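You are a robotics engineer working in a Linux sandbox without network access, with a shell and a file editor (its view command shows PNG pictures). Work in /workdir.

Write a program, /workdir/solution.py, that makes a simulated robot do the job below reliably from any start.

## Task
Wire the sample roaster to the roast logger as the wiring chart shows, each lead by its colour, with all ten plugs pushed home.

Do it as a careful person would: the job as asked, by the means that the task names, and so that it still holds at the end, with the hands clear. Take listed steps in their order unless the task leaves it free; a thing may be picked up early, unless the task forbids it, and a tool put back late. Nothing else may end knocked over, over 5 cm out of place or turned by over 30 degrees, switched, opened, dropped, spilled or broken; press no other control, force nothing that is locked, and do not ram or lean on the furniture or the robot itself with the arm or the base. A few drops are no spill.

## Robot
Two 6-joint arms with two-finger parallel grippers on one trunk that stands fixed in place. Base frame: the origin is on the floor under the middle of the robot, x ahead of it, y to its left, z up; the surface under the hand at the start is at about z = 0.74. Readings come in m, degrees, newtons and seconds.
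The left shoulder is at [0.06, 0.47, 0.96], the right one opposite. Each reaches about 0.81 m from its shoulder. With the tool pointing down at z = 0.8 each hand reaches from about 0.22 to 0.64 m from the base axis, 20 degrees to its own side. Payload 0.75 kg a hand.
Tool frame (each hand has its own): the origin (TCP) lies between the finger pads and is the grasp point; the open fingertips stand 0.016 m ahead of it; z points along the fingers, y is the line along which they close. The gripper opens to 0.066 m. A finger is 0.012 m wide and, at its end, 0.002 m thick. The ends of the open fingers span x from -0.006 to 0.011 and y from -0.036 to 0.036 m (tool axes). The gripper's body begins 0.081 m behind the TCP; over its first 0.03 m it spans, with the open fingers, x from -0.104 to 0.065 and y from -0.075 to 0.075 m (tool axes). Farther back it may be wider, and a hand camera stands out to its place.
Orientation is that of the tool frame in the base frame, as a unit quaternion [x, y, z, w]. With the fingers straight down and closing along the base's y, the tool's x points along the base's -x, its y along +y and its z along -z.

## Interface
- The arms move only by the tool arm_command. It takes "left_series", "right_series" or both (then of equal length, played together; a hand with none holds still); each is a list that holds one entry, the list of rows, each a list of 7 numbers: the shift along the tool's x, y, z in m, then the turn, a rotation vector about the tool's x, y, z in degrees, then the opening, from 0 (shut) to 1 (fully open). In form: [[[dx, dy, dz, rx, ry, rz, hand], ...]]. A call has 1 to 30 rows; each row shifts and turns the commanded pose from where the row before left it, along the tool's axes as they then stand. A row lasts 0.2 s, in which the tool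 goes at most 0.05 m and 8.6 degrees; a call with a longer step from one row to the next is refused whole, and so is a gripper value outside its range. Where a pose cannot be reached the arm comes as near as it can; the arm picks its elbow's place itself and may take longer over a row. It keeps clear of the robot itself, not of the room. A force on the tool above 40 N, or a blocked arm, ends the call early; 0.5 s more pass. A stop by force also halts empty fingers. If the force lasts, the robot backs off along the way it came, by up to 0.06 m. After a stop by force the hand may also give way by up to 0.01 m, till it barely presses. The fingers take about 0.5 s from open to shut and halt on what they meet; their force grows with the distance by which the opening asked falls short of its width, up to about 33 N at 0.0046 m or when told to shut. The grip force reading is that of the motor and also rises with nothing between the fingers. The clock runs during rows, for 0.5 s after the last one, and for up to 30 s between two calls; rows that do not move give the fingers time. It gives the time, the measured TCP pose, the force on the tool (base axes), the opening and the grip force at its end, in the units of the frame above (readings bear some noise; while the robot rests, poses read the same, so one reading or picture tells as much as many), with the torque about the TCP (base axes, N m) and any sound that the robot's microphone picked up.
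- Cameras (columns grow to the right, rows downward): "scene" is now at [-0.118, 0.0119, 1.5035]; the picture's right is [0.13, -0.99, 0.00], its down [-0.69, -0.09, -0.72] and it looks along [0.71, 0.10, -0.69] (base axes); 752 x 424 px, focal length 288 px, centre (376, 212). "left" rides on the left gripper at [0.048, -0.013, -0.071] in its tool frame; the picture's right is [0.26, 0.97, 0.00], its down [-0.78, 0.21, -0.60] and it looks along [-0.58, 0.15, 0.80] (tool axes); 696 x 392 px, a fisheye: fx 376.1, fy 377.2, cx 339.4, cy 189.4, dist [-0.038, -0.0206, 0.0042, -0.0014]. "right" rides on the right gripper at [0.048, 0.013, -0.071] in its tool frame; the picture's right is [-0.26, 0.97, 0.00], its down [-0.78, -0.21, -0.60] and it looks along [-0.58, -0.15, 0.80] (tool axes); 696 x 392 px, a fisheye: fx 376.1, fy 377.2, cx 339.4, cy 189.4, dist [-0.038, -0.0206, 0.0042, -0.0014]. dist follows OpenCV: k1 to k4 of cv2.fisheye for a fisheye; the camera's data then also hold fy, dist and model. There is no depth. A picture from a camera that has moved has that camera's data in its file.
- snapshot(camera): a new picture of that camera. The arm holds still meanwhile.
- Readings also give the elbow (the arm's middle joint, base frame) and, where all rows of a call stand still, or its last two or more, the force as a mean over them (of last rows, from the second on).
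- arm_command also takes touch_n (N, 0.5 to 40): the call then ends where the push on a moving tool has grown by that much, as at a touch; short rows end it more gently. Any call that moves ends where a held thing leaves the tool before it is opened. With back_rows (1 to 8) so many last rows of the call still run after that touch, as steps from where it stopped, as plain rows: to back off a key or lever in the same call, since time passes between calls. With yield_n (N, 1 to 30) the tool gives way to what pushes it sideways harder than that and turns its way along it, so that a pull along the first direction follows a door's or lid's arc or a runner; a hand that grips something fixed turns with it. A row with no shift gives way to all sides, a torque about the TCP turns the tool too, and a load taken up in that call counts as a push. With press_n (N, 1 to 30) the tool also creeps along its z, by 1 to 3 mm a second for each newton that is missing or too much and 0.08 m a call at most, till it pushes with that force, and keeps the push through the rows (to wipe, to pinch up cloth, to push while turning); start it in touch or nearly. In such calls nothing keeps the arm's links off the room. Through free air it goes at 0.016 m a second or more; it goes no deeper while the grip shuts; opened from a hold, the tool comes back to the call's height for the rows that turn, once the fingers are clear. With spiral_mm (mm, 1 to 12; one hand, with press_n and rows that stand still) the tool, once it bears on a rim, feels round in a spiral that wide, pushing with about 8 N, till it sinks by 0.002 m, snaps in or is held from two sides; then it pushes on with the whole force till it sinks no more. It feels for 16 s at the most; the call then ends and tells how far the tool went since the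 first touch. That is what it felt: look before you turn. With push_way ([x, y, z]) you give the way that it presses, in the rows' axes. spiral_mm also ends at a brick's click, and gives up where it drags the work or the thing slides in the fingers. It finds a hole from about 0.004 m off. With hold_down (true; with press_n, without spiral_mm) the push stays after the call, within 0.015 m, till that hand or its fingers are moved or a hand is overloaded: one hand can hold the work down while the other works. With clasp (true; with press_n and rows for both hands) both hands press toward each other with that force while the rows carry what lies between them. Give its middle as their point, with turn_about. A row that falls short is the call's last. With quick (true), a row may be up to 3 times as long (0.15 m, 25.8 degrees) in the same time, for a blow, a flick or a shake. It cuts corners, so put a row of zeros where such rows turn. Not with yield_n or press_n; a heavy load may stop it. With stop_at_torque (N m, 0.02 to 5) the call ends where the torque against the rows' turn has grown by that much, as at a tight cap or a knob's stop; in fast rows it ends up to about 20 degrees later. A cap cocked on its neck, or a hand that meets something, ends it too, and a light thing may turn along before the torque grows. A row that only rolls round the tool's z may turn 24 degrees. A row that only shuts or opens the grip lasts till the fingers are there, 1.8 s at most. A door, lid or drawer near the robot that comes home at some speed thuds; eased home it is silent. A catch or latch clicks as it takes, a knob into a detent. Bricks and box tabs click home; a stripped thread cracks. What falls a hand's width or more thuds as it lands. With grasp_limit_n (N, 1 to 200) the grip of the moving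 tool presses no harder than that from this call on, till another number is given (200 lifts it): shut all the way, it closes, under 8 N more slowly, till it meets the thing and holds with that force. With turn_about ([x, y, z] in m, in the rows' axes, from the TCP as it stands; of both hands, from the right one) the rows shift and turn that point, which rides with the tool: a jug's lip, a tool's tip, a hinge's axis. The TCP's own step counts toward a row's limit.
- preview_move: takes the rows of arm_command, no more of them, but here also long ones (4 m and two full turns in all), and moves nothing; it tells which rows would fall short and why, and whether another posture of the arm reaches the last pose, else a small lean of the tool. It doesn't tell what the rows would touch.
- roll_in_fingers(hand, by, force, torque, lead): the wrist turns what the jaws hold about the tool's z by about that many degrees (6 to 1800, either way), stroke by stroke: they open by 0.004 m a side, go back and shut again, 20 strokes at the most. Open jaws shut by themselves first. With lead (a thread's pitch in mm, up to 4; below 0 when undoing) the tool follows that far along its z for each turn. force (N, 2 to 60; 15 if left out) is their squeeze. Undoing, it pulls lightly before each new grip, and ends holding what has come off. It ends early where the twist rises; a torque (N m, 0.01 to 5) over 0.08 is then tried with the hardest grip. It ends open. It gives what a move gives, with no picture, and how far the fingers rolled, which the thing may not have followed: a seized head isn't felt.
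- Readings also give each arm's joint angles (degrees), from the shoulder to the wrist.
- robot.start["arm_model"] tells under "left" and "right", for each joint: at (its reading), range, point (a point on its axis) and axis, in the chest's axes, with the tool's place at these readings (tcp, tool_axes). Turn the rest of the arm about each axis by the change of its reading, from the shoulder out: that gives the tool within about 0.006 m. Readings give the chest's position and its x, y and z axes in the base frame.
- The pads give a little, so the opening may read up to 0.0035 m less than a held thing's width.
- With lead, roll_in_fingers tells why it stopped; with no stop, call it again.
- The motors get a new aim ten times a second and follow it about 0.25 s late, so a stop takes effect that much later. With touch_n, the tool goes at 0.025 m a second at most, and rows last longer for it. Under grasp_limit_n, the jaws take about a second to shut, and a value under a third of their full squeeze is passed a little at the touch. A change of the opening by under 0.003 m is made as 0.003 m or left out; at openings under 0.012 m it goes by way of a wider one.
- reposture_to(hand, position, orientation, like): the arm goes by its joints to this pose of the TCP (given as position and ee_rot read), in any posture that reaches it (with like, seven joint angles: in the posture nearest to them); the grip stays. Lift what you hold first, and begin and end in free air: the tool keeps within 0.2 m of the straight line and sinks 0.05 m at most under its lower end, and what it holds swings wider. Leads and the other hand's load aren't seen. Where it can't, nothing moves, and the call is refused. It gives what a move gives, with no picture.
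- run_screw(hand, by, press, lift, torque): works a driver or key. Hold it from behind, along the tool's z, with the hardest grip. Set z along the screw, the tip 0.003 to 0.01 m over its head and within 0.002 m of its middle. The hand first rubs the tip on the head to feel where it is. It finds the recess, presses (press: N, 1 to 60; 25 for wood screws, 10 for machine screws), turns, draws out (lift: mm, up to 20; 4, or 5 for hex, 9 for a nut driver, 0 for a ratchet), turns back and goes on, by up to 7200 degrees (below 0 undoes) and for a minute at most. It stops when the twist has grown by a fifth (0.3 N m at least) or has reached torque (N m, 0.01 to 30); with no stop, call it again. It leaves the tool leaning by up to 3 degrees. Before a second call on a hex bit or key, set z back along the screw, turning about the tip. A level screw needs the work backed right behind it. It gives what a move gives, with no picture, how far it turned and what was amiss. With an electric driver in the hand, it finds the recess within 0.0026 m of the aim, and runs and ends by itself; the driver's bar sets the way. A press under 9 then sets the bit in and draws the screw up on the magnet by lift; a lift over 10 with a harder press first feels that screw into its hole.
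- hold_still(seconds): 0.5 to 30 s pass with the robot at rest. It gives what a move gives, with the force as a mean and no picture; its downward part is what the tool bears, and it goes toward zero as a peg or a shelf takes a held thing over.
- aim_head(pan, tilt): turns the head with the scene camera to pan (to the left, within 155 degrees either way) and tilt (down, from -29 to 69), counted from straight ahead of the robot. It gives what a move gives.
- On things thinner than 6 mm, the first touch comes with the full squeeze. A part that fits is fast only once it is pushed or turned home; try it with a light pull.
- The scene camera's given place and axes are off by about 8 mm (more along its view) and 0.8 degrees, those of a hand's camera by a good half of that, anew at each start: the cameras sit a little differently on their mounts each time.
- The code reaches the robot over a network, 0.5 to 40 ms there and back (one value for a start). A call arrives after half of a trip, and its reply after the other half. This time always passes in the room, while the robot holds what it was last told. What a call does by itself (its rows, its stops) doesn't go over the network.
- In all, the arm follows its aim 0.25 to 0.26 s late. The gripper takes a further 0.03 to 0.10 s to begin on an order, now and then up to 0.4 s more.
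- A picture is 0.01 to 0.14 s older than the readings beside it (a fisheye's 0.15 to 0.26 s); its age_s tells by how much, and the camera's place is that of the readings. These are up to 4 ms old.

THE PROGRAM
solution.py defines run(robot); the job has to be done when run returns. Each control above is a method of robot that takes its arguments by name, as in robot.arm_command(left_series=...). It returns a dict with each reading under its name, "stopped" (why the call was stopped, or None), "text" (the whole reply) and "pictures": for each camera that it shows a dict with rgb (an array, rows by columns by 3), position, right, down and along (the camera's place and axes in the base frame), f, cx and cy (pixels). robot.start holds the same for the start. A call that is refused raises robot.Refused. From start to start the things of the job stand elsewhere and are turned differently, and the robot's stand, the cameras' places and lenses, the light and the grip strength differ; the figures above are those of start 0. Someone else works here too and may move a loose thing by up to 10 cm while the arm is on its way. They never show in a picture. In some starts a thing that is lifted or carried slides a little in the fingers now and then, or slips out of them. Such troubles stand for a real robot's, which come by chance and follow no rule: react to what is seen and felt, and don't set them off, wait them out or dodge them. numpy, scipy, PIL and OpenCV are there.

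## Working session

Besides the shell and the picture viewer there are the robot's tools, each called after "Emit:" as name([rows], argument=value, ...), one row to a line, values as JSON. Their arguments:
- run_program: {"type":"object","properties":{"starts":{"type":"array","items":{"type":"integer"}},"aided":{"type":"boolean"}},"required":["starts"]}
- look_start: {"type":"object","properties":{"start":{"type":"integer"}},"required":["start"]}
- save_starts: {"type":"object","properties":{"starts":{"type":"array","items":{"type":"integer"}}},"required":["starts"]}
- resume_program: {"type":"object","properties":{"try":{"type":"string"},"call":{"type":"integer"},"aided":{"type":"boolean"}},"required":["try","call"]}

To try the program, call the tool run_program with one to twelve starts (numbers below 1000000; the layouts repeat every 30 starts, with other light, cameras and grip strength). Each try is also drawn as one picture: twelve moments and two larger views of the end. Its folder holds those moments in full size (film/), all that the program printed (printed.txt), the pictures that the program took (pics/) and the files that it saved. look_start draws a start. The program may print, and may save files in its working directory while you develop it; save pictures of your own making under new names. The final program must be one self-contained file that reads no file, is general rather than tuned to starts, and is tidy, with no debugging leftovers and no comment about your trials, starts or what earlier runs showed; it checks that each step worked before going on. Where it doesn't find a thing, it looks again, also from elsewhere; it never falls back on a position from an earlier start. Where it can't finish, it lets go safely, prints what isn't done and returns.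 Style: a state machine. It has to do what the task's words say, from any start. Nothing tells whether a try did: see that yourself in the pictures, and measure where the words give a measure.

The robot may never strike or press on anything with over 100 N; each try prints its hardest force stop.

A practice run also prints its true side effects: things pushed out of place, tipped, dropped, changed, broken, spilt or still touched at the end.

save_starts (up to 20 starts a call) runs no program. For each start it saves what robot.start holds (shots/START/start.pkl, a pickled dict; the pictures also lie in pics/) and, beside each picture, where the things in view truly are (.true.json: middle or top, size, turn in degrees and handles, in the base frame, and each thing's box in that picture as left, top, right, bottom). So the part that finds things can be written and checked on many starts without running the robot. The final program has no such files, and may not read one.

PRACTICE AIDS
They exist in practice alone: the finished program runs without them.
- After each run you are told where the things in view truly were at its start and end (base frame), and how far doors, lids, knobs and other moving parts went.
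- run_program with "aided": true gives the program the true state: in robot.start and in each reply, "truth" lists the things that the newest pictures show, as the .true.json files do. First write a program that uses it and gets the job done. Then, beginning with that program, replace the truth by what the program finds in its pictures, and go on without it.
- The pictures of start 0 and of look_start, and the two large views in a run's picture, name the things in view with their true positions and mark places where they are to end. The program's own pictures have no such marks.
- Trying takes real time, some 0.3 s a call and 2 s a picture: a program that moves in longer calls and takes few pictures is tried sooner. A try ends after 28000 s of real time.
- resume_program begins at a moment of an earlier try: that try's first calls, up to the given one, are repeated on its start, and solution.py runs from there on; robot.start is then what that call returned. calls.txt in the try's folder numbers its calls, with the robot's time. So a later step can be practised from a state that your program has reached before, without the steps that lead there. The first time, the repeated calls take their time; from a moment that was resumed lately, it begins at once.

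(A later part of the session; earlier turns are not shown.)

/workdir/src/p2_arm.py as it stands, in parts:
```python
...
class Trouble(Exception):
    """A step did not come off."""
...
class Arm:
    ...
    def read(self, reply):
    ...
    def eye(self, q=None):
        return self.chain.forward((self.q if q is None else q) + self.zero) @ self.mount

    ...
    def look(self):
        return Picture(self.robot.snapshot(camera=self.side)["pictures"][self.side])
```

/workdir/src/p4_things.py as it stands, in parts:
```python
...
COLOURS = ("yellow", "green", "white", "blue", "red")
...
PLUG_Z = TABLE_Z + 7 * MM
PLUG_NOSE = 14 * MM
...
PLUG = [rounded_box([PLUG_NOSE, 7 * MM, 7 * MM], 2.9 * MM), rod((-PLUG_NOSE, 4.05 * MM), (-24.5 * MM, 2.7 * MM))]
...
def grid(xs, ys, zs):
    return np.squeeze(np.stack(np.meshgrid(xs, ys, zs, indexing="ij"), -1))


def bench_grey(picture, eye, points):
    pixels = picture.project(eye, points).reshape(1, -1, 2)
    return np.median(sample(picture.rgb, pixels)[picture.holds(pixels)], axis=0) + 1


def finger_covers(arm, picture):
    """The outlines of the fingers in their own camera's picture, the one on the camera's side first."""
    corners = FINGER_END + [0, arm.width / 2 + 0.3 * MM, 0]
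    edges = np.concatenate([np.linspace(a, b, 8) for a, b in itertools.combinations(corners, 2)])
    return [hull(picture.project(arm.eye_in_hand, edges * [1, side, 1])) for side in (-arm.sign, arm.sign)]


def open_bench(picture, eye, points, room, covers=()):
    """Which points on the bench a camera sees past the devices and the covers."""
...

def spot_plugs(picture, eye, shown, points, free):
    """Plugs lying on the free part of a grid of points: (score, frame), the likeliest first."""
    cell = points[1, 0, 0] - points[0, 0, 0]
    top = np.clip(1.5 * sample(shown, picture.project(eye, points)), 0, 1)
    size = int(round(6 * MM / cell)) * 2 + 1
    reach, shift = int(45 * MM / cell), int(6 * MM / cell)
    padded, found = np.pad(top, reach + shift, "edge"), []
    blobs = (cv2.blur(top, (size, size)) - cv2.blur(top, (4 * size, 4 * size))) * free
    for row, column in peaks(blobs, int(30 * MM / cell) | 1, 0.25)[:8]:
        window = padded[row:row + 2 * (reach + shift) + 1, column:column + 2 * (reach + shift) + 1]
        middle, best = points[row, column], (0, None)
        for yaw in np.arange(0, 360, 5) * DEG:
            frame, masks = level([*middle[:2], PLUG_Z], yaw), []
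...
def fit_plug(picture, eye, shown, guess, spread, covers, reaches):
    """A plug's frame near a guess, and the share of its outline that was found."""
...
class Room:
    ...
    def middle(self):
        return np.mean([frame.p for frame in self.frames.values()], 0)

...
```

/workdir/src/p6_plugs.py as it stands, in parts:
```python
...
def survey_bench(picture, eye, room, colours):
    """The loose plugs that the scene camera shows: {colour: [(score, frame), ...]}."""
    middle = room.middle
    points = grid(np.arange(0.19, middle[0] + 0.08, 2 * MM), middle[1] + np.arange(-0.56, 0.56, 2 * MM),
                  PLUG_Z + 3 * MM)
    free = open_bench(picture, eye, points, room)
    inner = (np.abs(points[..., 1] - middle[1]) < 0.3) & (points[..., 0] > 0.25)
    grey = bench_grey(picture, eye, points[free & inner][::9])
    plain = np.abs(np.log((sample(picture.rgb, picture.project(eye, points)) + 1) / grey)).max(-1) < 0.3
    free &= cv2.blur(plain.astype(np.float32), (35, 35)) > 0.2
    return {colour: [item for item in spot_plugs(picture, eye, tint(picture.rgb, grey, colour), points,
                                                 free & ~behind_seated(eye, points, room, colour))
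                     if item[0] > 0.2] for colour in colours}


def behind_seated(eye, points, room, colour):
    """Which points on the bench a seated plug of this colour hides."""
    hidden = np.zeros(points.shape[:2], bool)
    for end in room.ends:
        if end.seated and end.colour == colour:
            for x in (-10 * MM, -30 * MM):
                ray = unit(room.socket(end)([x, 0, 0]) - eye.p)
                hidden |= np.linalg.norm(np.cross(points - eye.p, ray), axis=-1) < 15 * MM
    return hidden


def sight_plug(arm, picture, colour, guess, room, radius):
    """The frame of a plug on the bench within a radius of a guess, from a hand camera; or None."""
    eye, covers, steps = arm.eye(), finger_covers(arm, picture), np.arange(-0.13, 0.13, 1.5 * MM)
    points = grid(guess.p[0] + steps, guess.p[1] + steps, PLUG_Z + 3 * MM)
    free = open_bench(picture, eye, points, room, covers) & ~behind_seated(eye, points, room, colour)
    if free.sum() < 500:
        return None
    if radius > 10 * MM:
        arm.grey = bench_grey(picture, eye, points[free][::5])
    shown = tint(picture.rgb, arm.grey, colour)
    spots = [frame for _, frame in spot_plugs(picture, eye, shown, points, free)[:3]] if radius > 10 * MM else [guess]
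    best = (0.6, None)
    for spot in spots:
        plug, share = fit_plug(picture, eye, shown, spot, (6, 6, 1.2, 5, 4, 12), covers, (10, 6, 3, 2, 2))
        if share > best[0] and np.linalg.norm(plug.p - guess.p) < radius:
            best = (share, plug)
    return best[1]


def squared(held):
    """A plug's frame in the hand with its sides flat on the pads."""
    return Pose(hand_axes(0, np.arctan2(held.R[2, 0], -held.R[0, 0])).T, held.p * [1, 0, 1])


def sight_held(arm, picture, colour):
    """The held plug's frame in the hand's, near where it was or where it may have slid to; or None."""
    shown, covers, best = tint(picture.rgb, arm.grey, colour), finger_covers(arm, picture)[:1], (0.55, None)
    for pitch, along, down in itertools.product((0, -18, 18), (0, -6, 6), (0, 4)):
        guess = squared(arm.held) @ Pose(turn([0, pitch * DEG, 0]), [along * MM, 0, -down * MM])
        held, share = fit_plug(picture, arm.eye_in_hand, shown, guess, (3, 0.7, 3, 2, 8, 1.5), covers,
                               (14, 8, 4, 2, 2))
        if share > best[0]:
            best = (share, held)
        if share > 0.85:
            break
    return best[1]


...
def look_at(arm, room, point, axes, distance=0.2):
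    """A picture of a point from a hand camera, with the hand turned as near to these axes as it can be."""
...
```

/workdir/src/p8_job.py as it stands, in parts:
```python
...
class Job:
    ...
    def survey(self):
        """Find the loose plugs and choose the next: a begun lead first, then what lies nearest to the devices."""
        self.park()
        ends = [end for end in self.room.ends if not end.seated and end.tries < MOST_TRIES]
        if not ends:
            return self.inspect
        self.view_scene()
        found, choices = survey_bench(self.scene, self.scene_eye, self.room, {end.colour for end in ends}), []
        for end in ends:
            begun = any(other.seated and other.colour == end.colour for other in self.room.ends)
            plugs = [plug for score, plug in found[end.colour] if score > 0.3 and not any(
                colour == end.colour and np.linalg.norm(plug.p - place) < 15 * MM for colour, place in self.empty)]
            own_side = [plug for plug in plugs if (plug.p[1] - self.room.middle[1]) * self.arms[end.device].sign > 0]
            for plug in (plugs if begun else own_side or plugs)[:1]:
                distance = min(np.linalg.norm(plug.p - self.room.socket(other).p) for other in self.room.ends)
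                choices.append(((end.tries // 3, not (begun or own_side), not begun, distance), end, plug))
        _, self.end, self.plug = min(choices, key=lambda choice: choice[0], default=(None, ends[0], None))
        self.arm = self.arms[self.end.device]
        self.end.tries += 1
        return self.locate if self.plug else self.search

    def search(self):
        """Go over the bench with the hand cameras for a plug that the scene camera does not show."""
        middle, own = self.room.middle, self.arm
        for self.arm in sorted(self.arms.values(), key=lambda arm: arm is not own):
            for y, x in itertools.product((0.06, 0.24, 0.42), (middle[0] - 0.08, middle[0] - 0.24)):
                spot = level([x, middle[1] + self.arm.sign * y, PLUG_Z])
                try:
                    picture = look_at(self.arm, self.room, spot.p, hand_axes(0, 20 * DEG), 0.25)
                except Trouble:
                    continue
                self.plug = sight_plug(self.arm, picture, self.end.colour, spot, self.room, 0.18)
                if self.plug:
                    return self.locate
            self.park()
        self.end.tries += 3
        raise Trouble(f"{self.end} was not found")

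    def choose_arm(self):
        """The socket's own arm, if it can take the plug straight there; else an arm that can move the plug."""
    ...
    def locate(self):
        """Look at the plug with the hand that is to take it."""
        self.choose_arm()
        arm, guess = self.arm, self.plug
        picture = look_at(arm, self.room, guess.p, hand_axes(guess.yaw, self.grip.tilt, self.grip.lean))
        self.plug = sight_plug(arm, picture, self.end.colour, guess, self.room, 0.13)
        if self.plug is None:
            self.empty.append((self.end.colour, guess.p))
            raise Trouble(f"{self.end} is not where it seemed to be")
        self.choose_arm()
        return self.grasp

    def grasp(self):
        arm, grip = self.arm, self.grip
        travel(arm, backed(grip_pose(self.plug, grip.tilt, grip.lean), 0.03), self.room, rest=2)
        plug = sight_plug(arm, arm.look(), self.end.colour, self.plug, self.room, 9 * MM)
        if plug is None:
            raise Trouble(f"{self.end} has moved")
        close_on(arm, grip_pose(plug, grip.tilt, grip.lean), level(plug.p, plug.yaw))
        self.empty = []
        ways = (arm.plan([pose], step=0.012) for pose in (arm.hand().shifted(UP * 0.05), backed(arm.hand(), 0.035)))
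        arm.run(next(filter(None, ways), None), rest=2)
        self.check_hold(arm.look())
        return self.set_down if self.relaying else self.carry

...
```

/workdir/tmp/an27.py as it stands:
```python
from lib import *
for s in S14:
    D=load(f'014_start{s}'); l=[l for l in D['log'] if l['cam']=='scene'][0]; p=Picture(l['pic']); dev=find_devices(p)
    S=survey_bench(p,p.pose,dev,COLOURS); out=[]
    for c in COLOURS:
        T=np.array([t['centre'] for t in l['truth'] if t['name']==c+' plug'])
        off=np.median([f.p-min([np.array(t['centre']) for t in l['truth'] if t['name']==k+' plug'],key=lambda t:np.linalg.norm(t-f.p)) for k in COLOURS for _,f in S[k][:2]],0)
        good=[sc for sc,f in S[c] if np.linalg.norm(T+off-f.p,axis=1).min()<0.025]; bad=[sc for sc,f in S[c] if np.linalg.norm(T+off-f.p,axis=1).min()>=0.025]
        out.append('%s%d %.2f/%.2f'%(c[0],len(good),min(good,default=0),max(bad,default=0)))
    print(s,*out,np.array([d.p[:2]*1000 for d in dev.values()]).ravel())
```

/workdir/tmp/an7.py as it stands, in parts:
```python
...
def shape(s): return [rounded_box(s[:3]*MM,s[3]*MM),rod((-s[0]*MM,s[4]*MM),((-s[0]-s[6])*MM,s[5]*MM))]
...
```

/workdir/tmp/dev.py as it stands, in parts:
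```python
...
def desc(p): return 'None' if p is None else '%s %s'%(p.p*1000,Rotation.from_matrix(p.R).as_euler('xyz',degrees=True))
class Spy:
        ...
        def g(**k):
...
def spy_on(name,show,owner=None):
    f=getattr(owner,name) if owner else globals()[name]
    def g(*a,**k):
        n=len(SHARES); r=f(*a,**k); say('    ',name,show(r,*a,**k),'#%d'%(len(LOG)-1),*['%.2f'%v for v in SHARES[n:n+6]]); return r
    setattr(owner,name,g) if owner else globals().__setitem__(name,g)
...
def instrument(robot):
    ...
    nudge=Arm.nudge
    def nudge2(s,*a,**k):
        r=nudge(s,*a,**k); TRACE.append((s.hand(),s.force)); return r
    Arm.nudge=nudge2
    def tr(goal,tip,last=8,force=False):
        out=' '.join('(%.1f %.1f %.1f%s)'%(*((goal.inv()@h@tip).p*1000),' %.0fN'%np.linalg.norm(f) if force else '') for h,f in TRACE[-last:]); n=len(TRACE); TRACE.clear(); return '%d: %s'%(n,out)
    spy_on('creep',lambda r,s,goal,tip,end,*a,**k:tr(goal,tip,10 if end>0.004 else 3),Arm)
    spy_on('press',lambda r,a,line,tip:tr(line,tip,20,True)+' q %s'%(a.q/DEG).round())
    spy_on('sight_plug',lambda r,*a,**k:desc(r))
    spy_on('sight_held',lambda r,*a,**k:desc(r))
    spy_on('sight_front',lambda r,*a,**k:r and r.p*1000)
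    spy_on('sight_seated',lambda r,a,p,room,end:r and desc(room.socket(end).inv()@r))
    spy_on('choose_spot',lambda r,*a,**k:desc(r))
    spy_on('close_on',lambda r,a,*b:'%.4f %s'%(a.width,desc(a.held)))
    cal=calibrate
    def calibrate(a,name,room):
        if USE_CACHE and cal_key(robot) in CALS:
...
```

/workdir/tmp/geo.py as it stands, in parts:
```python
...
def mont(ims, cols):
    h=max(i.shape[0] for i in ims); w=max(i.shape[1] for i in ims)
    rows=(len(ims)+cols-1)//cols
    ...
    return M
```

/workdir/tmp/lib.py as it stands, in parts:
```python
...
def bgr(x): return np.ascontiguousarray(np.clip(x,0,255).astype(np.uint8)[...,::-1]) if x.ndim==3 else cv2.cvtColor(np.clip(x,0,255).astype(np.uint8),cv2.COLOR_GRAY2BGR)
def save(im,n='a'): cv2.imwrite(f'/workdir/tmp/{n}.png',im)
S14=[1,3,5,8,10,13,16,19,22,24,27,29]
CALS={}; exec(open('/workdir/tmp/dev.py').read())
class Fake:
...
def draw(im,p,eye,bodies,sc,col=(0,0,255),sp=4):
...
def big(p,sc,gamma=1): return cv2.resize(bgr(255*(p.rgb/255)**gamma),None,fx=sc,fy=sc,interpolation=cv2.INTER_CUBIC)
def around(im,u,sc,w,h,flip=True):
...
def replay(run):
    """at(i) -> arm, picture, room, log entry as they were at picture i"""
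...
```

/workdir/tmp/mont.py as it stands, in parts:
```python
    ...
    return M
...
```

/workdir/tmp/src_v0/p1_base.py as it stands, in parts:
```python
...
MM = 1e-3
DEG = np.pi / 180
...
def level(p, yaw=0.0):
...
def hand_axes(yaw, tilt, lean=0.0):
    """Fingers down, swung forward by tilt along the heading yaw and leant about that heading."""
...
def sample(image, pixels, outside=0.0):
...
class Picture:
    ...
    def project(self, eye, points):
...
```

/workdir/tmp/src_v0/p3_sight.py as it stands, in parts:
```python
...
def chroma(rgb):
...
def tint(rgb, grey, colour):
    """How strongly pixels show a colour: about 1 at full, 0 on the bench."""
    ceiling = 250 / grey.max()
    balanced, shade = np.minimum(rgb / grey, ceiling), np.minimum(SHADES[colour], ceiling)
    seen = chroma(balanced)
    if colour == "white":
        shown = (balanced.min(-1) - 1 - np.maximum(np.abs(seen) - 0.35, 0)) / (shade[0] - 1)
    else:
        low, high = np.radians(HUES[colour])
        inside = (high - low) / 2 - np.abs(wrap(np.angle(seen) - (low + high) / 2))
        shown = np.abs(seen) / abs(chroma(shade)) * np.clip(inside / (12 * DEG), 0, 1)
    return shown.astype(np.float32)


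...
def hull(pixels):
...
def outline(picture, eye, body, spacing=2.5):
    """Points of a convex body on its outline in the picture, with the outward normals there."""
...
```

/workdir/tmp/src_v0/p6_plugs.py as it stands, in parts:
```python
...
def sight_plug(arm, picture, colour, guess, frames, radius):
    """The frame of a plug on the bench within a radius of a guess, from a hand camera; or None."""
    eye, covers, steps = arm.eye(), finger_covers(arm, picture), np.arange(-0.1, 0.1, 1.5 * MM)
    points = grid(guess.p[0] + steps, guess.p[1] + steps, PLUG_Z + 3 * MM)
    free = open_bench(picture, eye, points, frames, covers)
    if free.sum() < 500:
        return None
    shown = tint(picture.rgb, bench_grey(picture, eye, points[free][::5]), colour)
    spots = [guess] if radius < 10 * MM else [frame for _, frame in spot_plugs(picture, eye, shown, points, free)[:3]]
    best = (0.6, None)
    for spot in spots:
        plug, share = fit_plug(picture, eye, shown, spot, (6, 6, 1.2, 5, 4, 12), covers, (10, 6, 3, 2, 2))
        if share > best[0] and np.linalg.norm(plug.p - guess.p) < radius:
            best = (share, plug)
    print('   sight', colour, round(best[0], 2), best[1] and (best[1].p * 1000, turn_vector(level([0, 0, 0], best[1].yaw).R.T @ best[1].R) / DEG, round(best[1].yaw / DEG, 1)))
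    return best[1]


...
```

View /workdir/tmp/a.png

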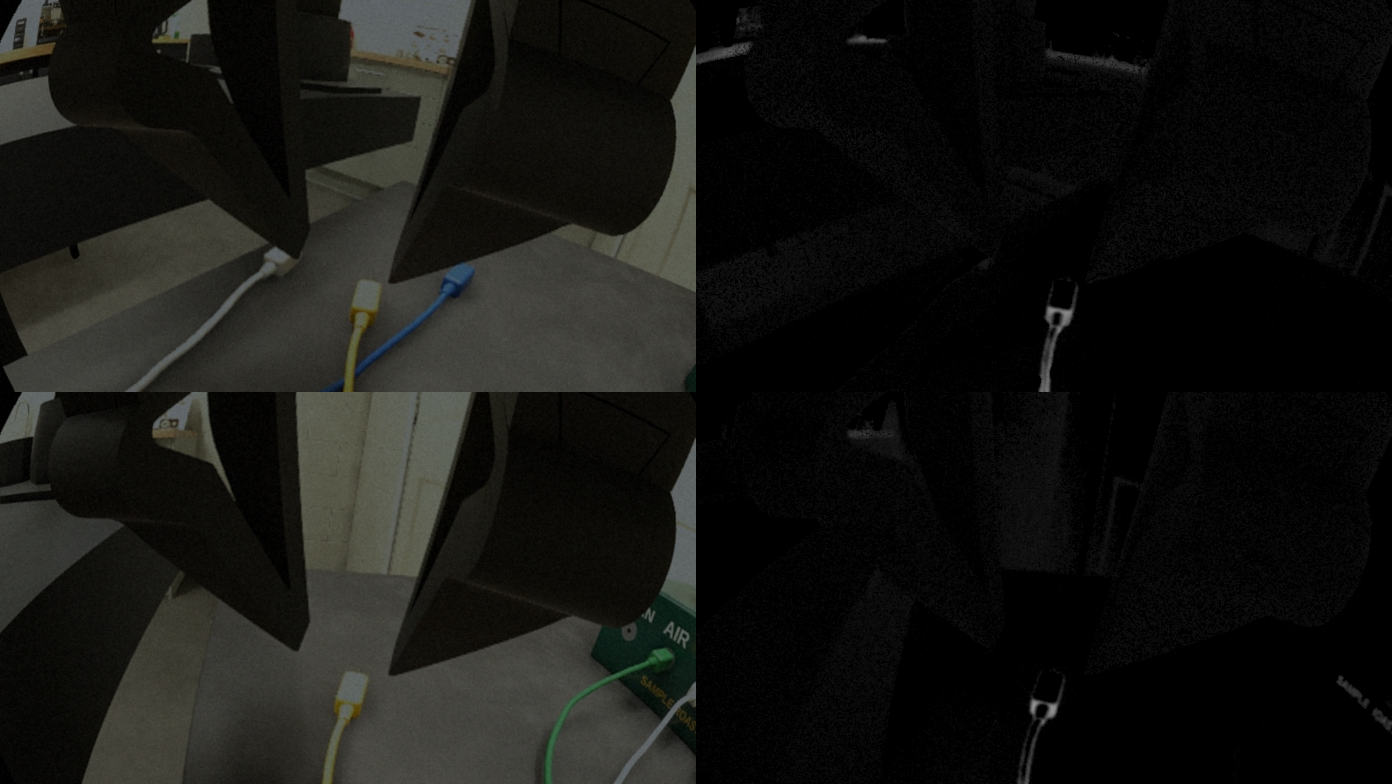

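```bash
cd /workdir && python3 - <<'EOF'
p='src/p4_things.py'; s=open(p).read()
s=s.replace('''def spot_plugs(picture, eye, shown, points, free):
    """Plugs lying on the free part of a grid of points: (score, frame), the likeliest first."""
    cell = points[1, 0, 0] - points[0, 0, 0]
    top = np.clip(1.5 * sample(shown, picture.project(eye, points)), 0, 1)
''','''def colour_map(picture, eye, grey, colour, points):
    """Where a grid of points shows a plug's colour; glare inside a rim of that colour counts too."""
    rgb = sample(picture.rgb, picture.project(eye, points))
    shown = tint(rgb, grey, colour)
    if colour != "white":
        size = int(20 * MM / (points[1, 0, 0] - points[0, 0, 0])) | 1
        rimmed = cv2.morphologyEx((shown > 0.15).astype(np.uint8), cv2.MORPH_CLOSE,
                                  cv2.getStructuringElement(cv2.MORPH_ELLIPSE, (size, size)))
        shown = shown + rimmed * np.clip(tint(rgb, grey, "white"), 0, 1)
    return np.clip(1.5 * shown, 0, 1)


def colour_of(picture, eye, grey, plug, covers=()):
    """The colour that a picture shows within a plug's outline."""
    mask = np.zeros(picture.rgb.shape[:2], np.uint8)
    for polygon, inside in [(hull(picture.project(eye, plug(body * 0.9))), 1) for body in PLUG] + [(c, 0) for c in covers]:
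        cv2.fillConvexPoly(mask, np.round(polygon).astype(np.int32), inside)
    shown = {colour: np.sum(tint(picture.rgb[mask > 0], grey, colour)) / max(mask.sum(), 1) for colour in COLOURS}
    shown["white"] = 0.15
    return max(shown, key=shown.get)


def spot_plugs(picture, eye, grey, colour, points, free):
    """Plugs lying on the free part of a grid of points: (score, frame), the likeliest first."""
    cell, top = points[1, 0, 0] - points[0, 0, 0], colour_map(picture, eye, grey, colour, points)
''')
open(p,'w').write(s)
p='src/p6_plugs.py'; s=open(p).read()
s=s.replace('''    return {colour: [item for item in spot_plugs(picture, eye, tint(picture.rgb, grey, colour), points,
                                                 free & ~behind_seated(eye, points, room, colour))
                     if item[0] > 0.2] for colour in colours}''','''    return {colour: spot_plugs(picture, eye, grey, colour, points, free & ~behind_seated(eye, points, room, colour))
            for colour in colours}''')
s=s.replace('''    if radius > 10 * MM:
        arm.grey = bench_grey(picture, eye, points[free][::5])
    shown = tint(picture.rgb, arm.grey, colour)
    spots = [frame for _, frame in spot_plugs(picture, eye, shown, points, free)[:3]] if radius > 10 * MM else [guess]
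    best = (0.6, None)
''','''    spots = [guess]
    if radius > 10 * MM:
        arm.grey = bench_grey(picture, eye, points[free][::5])
        spots += [frame for _, frame in spot_plugs(picture, eye, arm.grey, colour, points, free)[:3]]
    shown, best = tint(picture.rgb, arm.grey, colour), (0.6, None)
''')
s=s.replace('''        if share > best[0] and np.linalg.norm(plug.p - guess.p) < radius:
''','''        if (share > best[0] and np.linalg.norm(plug.p - guess.p) < radius
                and colour_of(picture, eye, arm.grey, plug, covers) == colour):
''')
open(p,'w').write(s)
EOF
cat > tmp/an43.py <<'EOF'
from lib import *
run=sys.argv[1]
D,at,E=replay(run)
fo=fit_outline; SH=[]
def fit_outline(*a,**k):
    r=fo(*a,**k); SH.append(r[1]); return r
for i,l in enumerate(D['log']):
    if l['state'] in('locate','grasp') and l['held'] is None:
        a,p,room,l=at(i); c=l['end'][0]; SH.clear()
        r=sight_plug(a,p,c,l['guess'],room,0.13 if l['state']=='locate' else 0.009)
        o=''
        if r:
            mask=np.zeros(p.rgb.shape[:2],np.uint8)
            for b in PLUG: cv2.fillConvexPoly(mask,np.round(hull(p.project(a.eye(),r(b*0.9)))).astype(np.int32),1)
            o=np.array([tint(p.rgb[mask>0],a.grey,k).mean()*100 for k in COLOURS]).round()
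        print(i,l['state'],c,desc(r),['%.2f'%v for v in SH],o)
EOF
cd tmp; python3 an43.py 023_start27; sed -i 's/survey_bench(p,p.pose,dev,/survey_bench(p,p.pose,Room(dev),/' an27.py; python3 an27.py
```

```text
2 locate red [454.3 235.  747.5] [ 3.2  0.5 80.9] [] [  0.   0. -45.   0.  45.]
3 grasp red [454.8 235.6 747.5] [ 8.   1.5 82.6] [] [  0.   0. -92.   0.  50.]
9 locate red [ 465.3 -377.2  746.3] [  0.4   3.3 -90.6] [] [   0.    0. -123.    0.   87.]
10 grasp red [ 464.7 -378.9  745.5] [ -1.2   3.2 -91.2] [] [   0.    0. -120.    0.   73.]
16 locate green [ 434.  -216.8  746.7] [  1.1   2.3 -95. ] [] [  0.  89. -86.   0.   0.]
17 grasp green [ 433.3 -217.7  745.7] [ -1.6   2.4 -97.3] [] [  0.  51. -93.   0.   0.]
23 locate green [449.8 393.7 746.4] [-0.   1.7 91.4] [] [  0.  84. -59.   0.   0.]
24 grasp green [449.9 394.1 746. ] [ 0.9  2.2 92.2] [] [  0.  68. -63.   0.   0.]
30 locate yellow [ 417.6 -349.9  746.9] [  0.1   1.5 -80.7] [] [ 72.   0. -79.   0.   0.]
31 grasp yellow [ 417.5 -351.4  745.9] [ -1.4   3.1 -81.4] [] [  92.    0. -160.    0.    0.]
37 locate yellow None [] 
39 locate blue [331.2 339.1 746.5] [ 2.   2.  86.9] [] [  0.   0. -79.  73.   0.]
40 grasp blue [331.1 339.4 746.5] [ 0.5  1.6 85.9] [] [  0.   0. -80.  58.   0.]
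46 locate yellow None [] 
48 locate yellow [539.3 -72.8 747.2] [-5.6  0.1 -1.9] [] [ 70.   0. -51.   0.   0.]
50 locate blue [ 288.4 -275.2  746.4] [ -0.3   2.5 -97.2] [] [  0.   0. -98.  98.   0.]
51 grasp blue [ 287.9 -275.2  746.4] [ -0.7   2.  -98.3] [] [  0.   0. -89.  67.   0.]
57 locate white [ 343.2 -329.4  747. ] [  0.5   0.6 -81.4] [] [ 0.  0. 76. 11.  0.]
58 grasp white [ 342.6 -330.3  746.8] [ -0.7   2.2 -82. ] [] [ 1.  0. 48.  3.  0.]
64 locate white None [] 
65 grasp white [233.1 280.5 746.6] [-1.3  0.7 98.6] [] [2. 0. 6. 6. 0.]
71 locate yellow None [] 
73 locate yellow [350.6 -62.1 746.6] [  0.4   1.5 150.8] [] [  9.   0. -41.   0.   0.]
1 y2 0.62/0.21 g2 0.63/0.20 w2 0.67/0.17 b2 0.59/0.55 r2 0.65/0.24 [ 486.  101.  492. -211.]
3 y2 0.67/0.22 g2 0.70/0.23 w2 0.75/0.16 b2 0.66/0.22 r2 0.69/0.22 [543. 266. 546. -49.]
5 y2 0.63/0.26 g2 0.61/0.21 w2 0.79/0.18 b2 0.65/0.46 r2 0.58/0.24 [528. 215. 531. -97.]
8 y2 0.68/0.20 g2 0.64/0.20 w2 0.75/0.14 b2 0.66/0.46 r2 0.66/0.26 [ 567.  191.  570. -136.]
10 y2 0.70/0.25 g2 0.67/0.22 w2 0.76/0.16 b2 0.63/0.15 r2 0.67/0.25 [564. 302. 570. -22.]
13 y2 0.60/0.25 g2 0.53/0.19 w2 0.74/0.18 b2 0.66/0.38 r2 0.61/0.19 [ 537.  197.  543. -118.]
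16 y2 0.54/0.33 g2 0.60/0.18 w2 0.73/0.21 b2 0.56/0.63 r2 0.65/0.23 [ 528.  191.  528. -124.]
19 y2 0.65/0.21 g2 0.59/0.21 w2 0.76/0.39 b2 0.57/0.60 r2 0.61/0.27 [ 537.  212.  546. -103.]
22 y2 0.62/0.22 g2 0.60/0.26 w2 0.81/0.18 b2 0.59/0.22 r2 0.65/0.26 [531. 239. 537. -73.]
24 y2 0.67/0.16 g2 0.65/0.18 w2 0.71/0.41 b2 0.68/0.46 r2 0.69/0.36 [ 534.  143.  546. -172.]
27 y2 0.53/0.21 g2 0.60/0.26 w2 0.71/0.34 b2 0.70/0.64 r2 0.63/0.24 [ 558.  212.  555. -103.]
29 y2 0.61/0.22 g2 0.56/0.18 w2 0.76/0.20 b2 0.47/0.53 r2 0.64/0.20 [ 546.  101.  552. -214.]
```

```bash
cd /workdir && python3 - <<'EOF'
p='src/p3_sight.py'; s=open(p).read()
s=s.replace('''        shown = np.abs(seen) / abs(chroma(shade)) * np.clip(inside / (12 * DEG), 0, 1)''','''        strength = np.maximum(np.abs(seen) - 0.3 * np.maximum(balanced.min(-1) - 1, 0), 0)
        shown = strength / abs(chroma(shade)) * np.clip(inside / (12 * DEG), 0, 1)''')
open(p,'w').write(s)
EOF
cd tmp; python3 an27.py; cat > an42.py <<'EOF'
from lib import *
D,at,E=replay('023_start27'); ims=[]
for i in (37,71,64):
    a,p,room,l=at(i); g=l['guess']; eye=a.eye(); c=l['end'][0]
    steps=np.arange(-0.13,0.13,1.5*MM); points=grid(g.p[0]+steps,g.p[1]+steps,PLUG_Z+3*MM)
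    cov=finger_covers(a,p); free=open_bench(p,eye,points,room,cov); grey=bench_grey(p,eye,points[free][::5])
    sh=tint(p.rgb,grey,c); u=p.project(eye,g.p)
    im=big(p,5,0.6); im2=cv2.resize(bgr(sh*250),None,fx=5,fy=5,interpolation=cv2.INTER_CUBIC)
    for sc,f in spot_plugs(p,eye,grey,c,points,free)[:1]:
        pl,share=fit_plug(p,eye,sh,f,(6,6,1.2,5,4,12),cov,(10,6,3,2,2)); print(i,grey,'%.2f'%sc,desc(f),desc(pl),share,colour_of(p,eye,grey,pl,cov))
        draw(im,p,eye,[pl(b) for b in PLUG],5); draw(im2,p,eye,[f(b) for b in PLUG],5); u=p.project(eye,pl.p)
    ims+=[around(im,u,5,80,80),around(im2,u,5,80,80),cv2.resize(bgr(colour_map(p,eye,grey,c,points)*255),(400,400))]
save(mont([np.ascontiguousarray(i) for i in ims],3))
EOF
python3 an42.py
```

```text
1 y2 0.61/0.21 g2 0.63/0.18 w2 0.67/0.17 b2 0.60/0.22 r2 0.64/0.24 [ 486.  101.  492. -211.]
3 y2 0.67/0.22 g2 0.70/0.24 w2 0.75/0.16 b2 0.67/0.23 r2 0.68/0.22 [543. 266. 546. -49.]
5 y2 0.62/0.24 g2 0.61/0.21 w2 0.79/0.18 b2 0.65/0.30 r2 0.58/0.24 [528. 215. 531. -97.]
8 y2 0.67/0.20 g2 0.64/0.17 w2 0.75/0.14 b2 0.66/0.24 r2 0.66/0.29 [ 567.  191.  570. -136.]
10 y2 0.69/0.26 g2 0.67/0.22 w2 0.76/0.16 b2 0.63/0.15 r2 0.67/0.25 [564. 302. 570. -22.]
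13 y2 0.59/0.25 g2 0.53/0.17 w2 0.74/0.18 b2 0.65/0.31 r2 0.61/0.19 [ 537.  197.  543. -118.]
16 y2 0.49/0.32 g2 0.60/0.21 w2 0.73/0.21 b2 0.56/0.20 r2 0.65/0.23 [ 528.  191.  528. -124.]
19 y2 0.63/0.21 g2 0.59/0.21 w2 0.76/0.39 b2 0.57/0.23 r2 0.61/0.27 [ 537.  212.  546. -103.]
22 y2 0.62/0.21 g2 0.61/0.26 w2 0.81/0.18 b2 0.59/0.22 r2 0.66/0.26 [531. 239. 537. -73.]
24 y2 0.66/0.16 g2 0.65/0.18 w2 0.71/0.41 b2 0.70/0.23 r2 0.68/0.36 [ 534.  143.  546. -172.]
27 y2 0.52/0.20 g2 0.60/0.26 w2 0.71/0.34 b2 0.70/0.29 r2 0.63/0.24 [ 558.  212.  555. -103.]
29 y2 0.59/0.20 g2 0.56/0.18 w2 0.76/0.20 b2 0.66/0.23 r2 0.63/0.20 [ 546.  101.  552. -214.]
37 [62.  62.  55.3] 0.34 [305.5 254.3 747. ] [  0.   0. 115.] [309.  251.1 746.7] [ -0.6   0.7 122.3] 0.36363636363636365 yellow
71 [67.1 66.9 59.9] 0.26 [283.5 275.8 747. ] [ 0.  0. 70.] [282.2 268.3 746.5] [ 0.9  0.4 73.6] 0.38181818181818183 white
64 [66.4 66.1 57.5] 0.43 [231.5 283.3 747. ] [  0.   0. 100.] [233.  280.3 746.8] [-1.2  0.6 98.5] 0.9787234042553191 white
```

View /workdir/tmp/a.png

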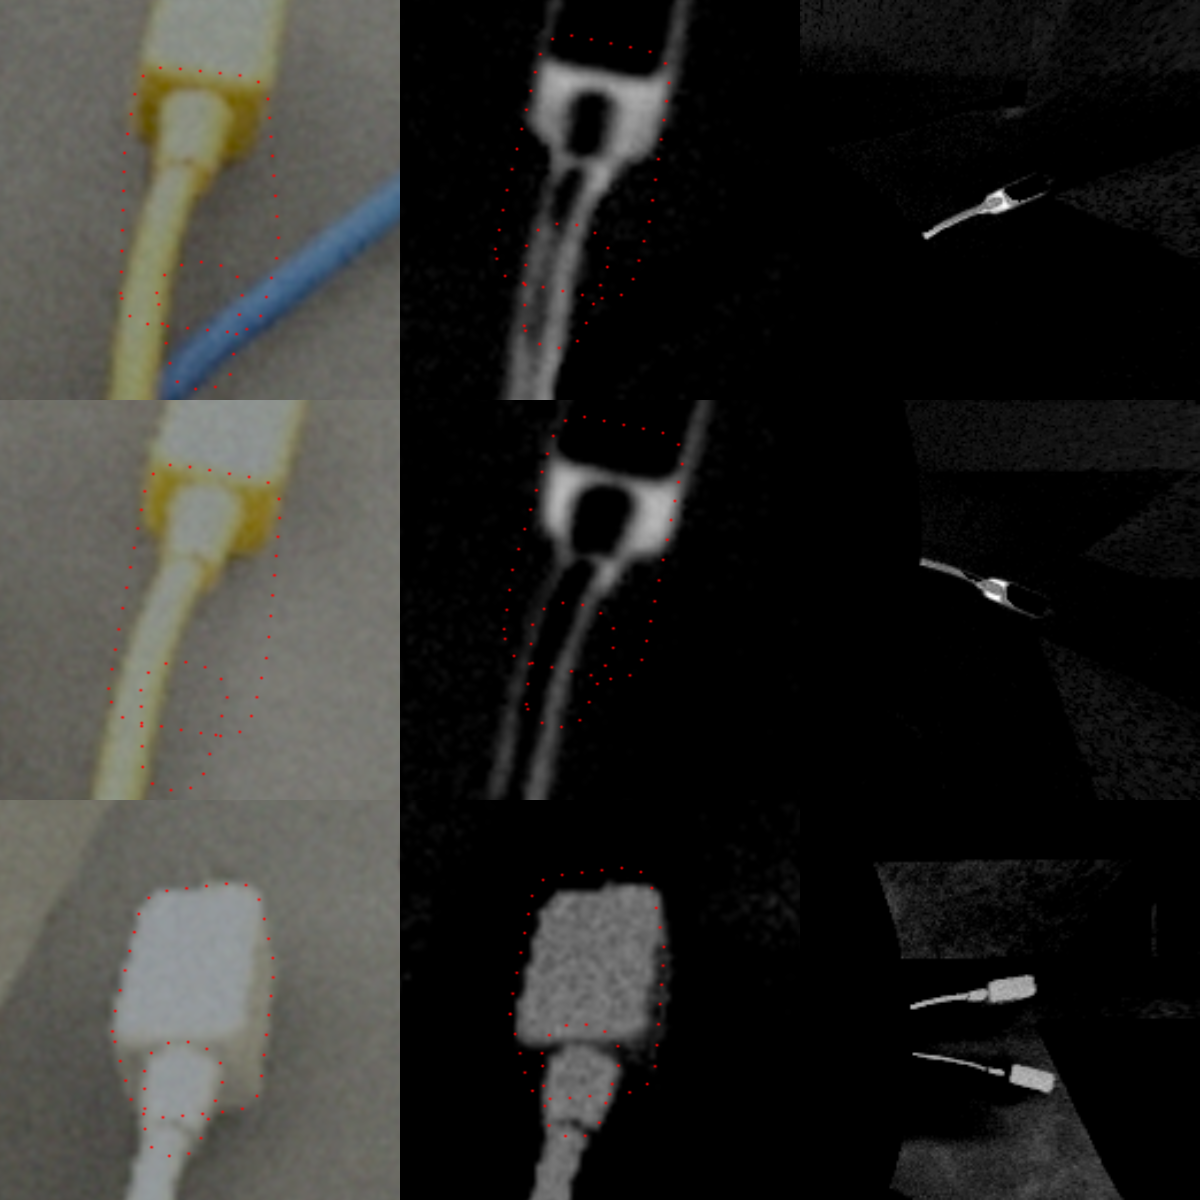

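```bash
cd /workdir && python3 - <<'EOF'
p='src/p4_things.py'; s=open(p).read()
i=s.index('def colour_map('); j=s.index('    size = int(round(6 * MM / cell)) * 2 + 1')
s=s[:i]+'''def plug_fields(picture, grey, colour):
    """Fields that are high on a plug: its colour alone, then with the glare that may wash that out."""
    shown = tint(picture.rgb, grey, colour)
    return [shown] if colour == "white" else [shown, shown + np.maximum(tint(picture.rgb, grey, "white"), 0)]


def colour_of(picture, eye, grey, plug, covers):
    """The colour of a plug, from its whole outline and from its back, on which no glare falls."""
    shown = dict.fromkeys(COLOURS, 0.0)
    for part, hidden in ((PLUG[0] * 0.9, []), (PLUG[0] * [0, 0.9, 0.9] - [PLUG_NOSE, 0, 0], [PLUG[1]])):
        mask = np.zeros(picture.rgb.shape[:2], np.uint8)
        for k, polygon in enumerate([hull(picture.project(eye, plug(body))) for body in [part, *hidden]] + covers):
            cv2.fillConvexPoly(mask, np.round(polygon).astype(np.int32), int(k == 0))
        for colour in COLOURS:
            shown[colour] = max(shown[colour], tint(picture.rgb[mask > 0], grey, colour).sum() / (mask.sum() + 5))
    shown["white"] = 0.19
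    return max(shown, key=shown.get)


def spot_plugs(picture, eye, shown, points, free):
    """Plugs lying on the free part of a grid of points: (score, frame), the likeliest first."""
    cell = points[1, 0, 0] - points[0, 0, 0]
    top = np.clip(1.5 * sample(shown, picture.project(eye, points)), 0, 1)
'''+s[j:]
open(p,'w').write(s)
p='src/p6_plugs.py'; s=open(p).read()
s=s.replace('''    return {colour: spot_plugs(picture, eye, grey, colour, points, free & ~behind_seated(eye, points, room, colour))
            for colour in colours}''','''    return {colour: spot_plugs(picture, eye, tint(picture.rgb, grey, colour), points,
                               free & ~behind_seated(eye, points, room, colour)) for colour in colours}''')
i=s.index('def sight_plug('); j=s.index('def squared(')
s=s[:i]+'''def sight_plug(arm, picture, colour, guess):
    """A lying plug's frame from a hand camera, at a guess, and the share of its outline that was found."""
    eye, covers, best = arm.eye(), finger_covers(arm, picture), (None, 0.6)
    for shown in plug_fields(picture, arm.grey, colour):
        plug, share = fit_plug(picture, eye, shown, guess, (6, 6, 1.2, 5, 4, 12), covers, (10, 6, 3, 2, 2))
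        if (share > best[1] and np.linalg.norm(plug.p - guess.p) < 10 * MM
                and colour_of(picture, eye, arm.grey, plug, covers) == colour):
            best = (plug, share)
    return best


def seek_plug(arm, picture, colour, place, room):
    """The frame of a plug that lies anywhere round a place, from a hand camera; or None."""
    eye, steps = arm.eye(), np.arange(-0.14, 0.14, 1.5 * MM)
    points = grid(place[0] + steps, place[1] + steps, PLUG_Z + 3 * MM)
    free = open_bench(picture, eye, points, room, finger_covers(arm, picture))
    free &= ~behind_seated(eye, points, room, colour)
    if free.sum() < 500:
        return None
    arm.grey = bench_grey(picture, eye, points[free & (np.linalg.norm(points - place, axis=-1) < 0.07)]
                          if free[70:117, 70:117].sum() > 500 else points[free])
    spots = [spot for shown in plug_fields(picture, arm.grey, colour)
             for score, spot in spot_plugs(picture, eye, shown, points, free)[:3] if score > 0.2]
    return max((sight_plug(arm, picture, colour, spot) for spot in spots), key=lambda fit: fit[1], default=[None])[0]


'''+s[j:]
s=s.replace('''    shown, covers, best = tint(picture.rgb, arm.grey, colour), finger_covers(arm, picture)[:1], (0.55, None)
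    for pitch, along, down in itertools.product((0, -18, 18), (0, -6, 6), (0, 4)):''','''    fields, covers, best = plug_fields(picture, arm.grey, colour), finger_covers(arm, picture)[:1], (0.6, None)
    for pitch, along, down, shown in itertools.product((0, -18, 18), (0, -6, 6), (0, 4), fields):''')
s=s.replace("axis=-1) < 15 * MM\n    return hidden","axis=-1) < 22 * MM\n    return hidden")
open(p,'w').write(s)
p='src/p8_job.py'; s=open(p).read()
s=s.replace("self.plug = sight_plug(self.arm, picture, self.end.colour, spot, self.room, 0.18)","self.plug = seek_plug(self.arm, picture, self.end.colour, spot, self.room)")
s=s.replace("spot = level([x, middle[1] + self.arm.sign * y, PLUG_Z])","spot = np.array([x, middle[1] + self.arm.sign * y, PLUG_Z])").replace("look_at(self.arm, self.room, spot.p,","look_at(self.arm, self.room, spot,")
s=s.replace('''        picture = look_at(arm, self.room, guess.p, hand_axes(guess.yaw, self.grip.tilt, self.grip.lean))
        self.plug = sight_plug(arm, picture, self.end.colour, guess, self.room, 0.13)
        if self.plug is None:
            self.empty.append((self.end.colour, guess.p))
            raise Trouble(f"{self.end} is not where it seemed to be")
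        self.choose_arm()
        return self.grasp
''','''        for axes in (hand_axes(guess.yaw, self.grip.tilt, self.grip.lean), hand_axes(guess.yaw / 3, 5 * DEG)):
            self.plug = seek_plug(arm, look_at(arm, self.room, guess.p, axes), self.end.colour, guess.p, self.room)
            if self.plug:
                self.choose_arm()
                return self.grasp if self.arm is arm else self.locate
        self.empty.append((self.end.colour, guess.p))
        raise Trouble(f"{self.end} is not where it seemed to be")
''')
s=s.replace("plug = sight_plug(arm, arm.look(), self.end.colour, self.plug, self.room, 9 * MM)","plug, _ = sight_plug(arm, arm.look(), self.end.colour, self.plug)")
s=s.replace("if score > 0.3 and","if score > 0.35 and")
open(p,'w').write(s)
p='tmp/dev.py'; s=open(p).read()
s=s.replace("spy_on('sight_plug',lambda r,*a,**k:desc(r))","spy_on('seek_plug',lambda r,*a,**k:desc(r))\n    spy_on('sight_plug',lambda r,*a,**k:desc(r[0]))")
open(p,'w').write(s)
EOF
cat > tmp/an43.py <<'EOF'
from lib import *
import lib
for run in sys.argv[1:]:
  D,at,E=replay(run)
  fo=lib.fit_outline; SH=[]
  def fo2(*a,**k):
    r=fo(*a,**k); SH.append(r[1]); return r
  lib.fit_outline=fo2
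  for i,l in enumerate(D['log']):
    if l['state'] in('locate','grasp') and l['held'] is None:
        a,p,room,l=at(i); c=l['end'][0]; SH.clear()
        r=seek_plug(a,p,c,l['guess'].p,room) if l['state']=='locate' else sight_plug(a,p,c,l['guess'])[0]
        print(i,l['state'],c,desc(r),*['%.2f'%v for v in SH],a.grey)
EOF
cd tmp; time python3 an43.py 023_start27
```

```text
2 locate red [454.3 235.2 747.4] [ 2.2  0.8 81. ] 0.86 0.86 0.34 0.34 0.86 0.86 [69.7 69.  63.4]
3 grasp red [454.8 235.6 747.5] [ 8.   1.5 82.6] 0.97 0.97 [70.2 70.  64.2]
9 locate red [ 465.3 -377.4  746.2] [  0.2   3.1 -90.8] 1.00 1.00 0.37 0.37 1.00 1.00 0.00 0.49 0.00 0.35 [128.1 118.5 103. ]
10 grasp red [ 464.7 -378.9  745.5] [ -1.1   3.2 -91.1] 1.00 1.00 [129.  120.4 104.7]
16 locate green [ 434.1 -216.8  746.7] [  1.4   2.1 -94.9] 0.79 0.79 0.40 0.40 0.79 0.79 0.00 0.12 0.40 0.40 [151.  142.7 124. ]
17 grasp green [ 433.3 -217.7  745.7] [ -1.6   2.4 -97.3] 0.84 0.84 [142.9 134.  116.8]
23 locate green [449.8 393.8 746.4] [ 0.   1.7 91.4] 0.98 0.98 0.44 0.44 0.65 0.70 0.98 0.98 0.44 0.44 0.79 0.75 [60.1 60.3 54.4]
24 grasp green [449.9 394.1 746. ] [ 0.9  2.2 92.2] 0.96 0.97 [59.5 59.6 54. ]
30 locate yellow [ 417.6 -350.   747. ] [  0.3   0.9 -80.9] 1.00 1.00 0.93 0.93 0.35 0.35 1.00 1.00 0.00 0.73 0.93 0.93 [134.3 127.2 110. ]
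31 grasp yellow [ 417.5 -351.4  745.9] [ -1.4   3.1 -81.4] 1.00 1.00 [134.  127.  110.8]
37 locate yellow [296.5 275.1 746.7] [  0.2   0.9 113.2] 0.35 0.36 0.57 1.00 0.51 0.68 0.03 0.14 [58.1 58.3 53.3]
39 locate blue [331.2 338.7 746.6] [ 2.1  1.8 86.8] 1.00 1.00 1.00 1.00 0.02 0.21 [67.1 67.1 61.7]
40 grasp blue [331.1 339.4 746.5] [ 0.5  1.6 85.9] 0.99 0.99 [65.2 65.1 59.2]
46 locate yellow [291.4 288.1 746.6] [ 0.   1.4 79.5] 0.38 0.33 0.54 1.00 0.30 0.82 0.00 0.71 [69.7 69.3 62.9]
48 locate yellow None 0.00 0.66 [105.   99.8  86.1]
50 locate blue [ 288.5 -275.1  746.4] [  0.7   2.4 -97. ] 1.00 1.00 0.36 0.38 1.00 1.00 0.00 0.50 0.36 0.36 [118.7 114.9 101.8]
51 grasp blue [ 287.9 -275.2  746.4] [ -0.7   2.  -98.3] 1.00 0.99 [120.7 114.7  99.1]
57 locate white [ 343.2 -330.   746.8] [  0.7   1.1 -81.1] 1.00 0.34 0.13 [130.  124.  108.4]
58 grasp white [ 342.6 -330.3  746.8] [ -0.7   2.2 -82. ] 1.00 [128.7 122.2 106.6]
64 locate white [232.8 280.6 746.7] [-1.2  0.6 98.4] 1.00 0.64 [67.3 66.5 57.9]
65 grasp white [233.1 280.5 746.6] [-1.3  0.7 98.6] 0.94 [66.4 66.1 57.5]
71 locate yellow None 0.37 0.53 [69.  68.6 62.3]
73 locate yellow None 0.29 0.29 0.28 0.30 0.41 0.45 [57.9 58.5 53.3]
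real	0m6.899s
user	0m7.627s
sys	0m0.387s
```

```bash
cd /workdir && grep -n "grey" src/*.py | cut -c1-170
```

```text
src/p2_arm.py:81:        self.grey = None
src/p3_sight.py:3:# Colours as multiples of the bench's grey, and the hues (degrees) that count as them.
src/p3_sight.py:13:def tint(rgb, grey, colour):
src/p3_sight.py:15:    ceiling = 250 / grey.max()
src/p3_sight.py:16:    balanced, shade = np.minimum(rgb / grey, ceiling), np.minimum(SHADES[colour], ceiling)
src/p4_things.py:26:def bench_grey(picture, eye, points):
src/p4_things.py:62:def face_tint(rgb, grey, device):
src/p4_things.py:64:    shown = tint(rgb, grey, "white") if device == "logger" else tint(rgb, grey, device) * (rgb[..., 0] < 0.8 * grey[0])
src/p4_things.py:73:    grey = bench_grey(picture, picture.pose, grid(np.arange(0.25, 0.5, 0.01), np.arange(-0.3, 0.3, 0.01), TABLE_Z))
src/p4_things.py:81:        score = cv2.filter2D(face_tint(top, grey, name), -1, kernel) * allowed
src/p4_things.py:91:def plug_fields(picture, grey, colour):
src/p4_things.py:93:    shown = tint(picture.rgb, grey, colour)
src/p4_things.py:94:    return [shown] if colour == "white" else [shown, shown + np.maximum(tint(picture.rgb, grey, "white"), 0)]
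src/p4_things.py:97:def colour_of(picture, eye, grey, plug, covers):
src/p4_things.py:105:            shown[colour] = max(shown[colour], tint(picture.rgb[mask > 0], grey, colour).sum() / (mask.sum() + 5))
src/p6_plugs.py:10:    grey = bench_grey(picture, eye, points[free & inner][::9])
src/p6_plugs.py:11:    plain = np.abs(np.log((sample(picture.rgb, picture.project(eye, points)) + 1) / grey)).max(-1) < 0.3
src/p6_plugs.py:13:    return {colour: spot_plugs(picture, eye, tint(picture.rgb, grey, colour), points,
src/p6_plugs.py:31:    for shown in plug_fields(picture, arm.grey, colour):
src/p6_plugs.py:34:                and colour_of(picture, eye, arm.grey, plug, covers) == colour):
src/p6_plugs.py:47:    arm.grey = bench_grey(picture, eye, points[free & (np.linalg.norm(points - place, axis=-1) < 0.07)]
src/p6_plugs.py:49:    spots = [spot for shown in plug_fields(picture, arm.grey, colour)
src/p6_plugs.py:61:    fields, covers, best = plug_fields(picture, arm.grey, colour), finger_covers(arm, picture)[:1], (0.6, None)
src/p6_plugs.py:86:    shown, best = tint(picture.rgb, arm.grey, end.colour), (0.45, None)
```

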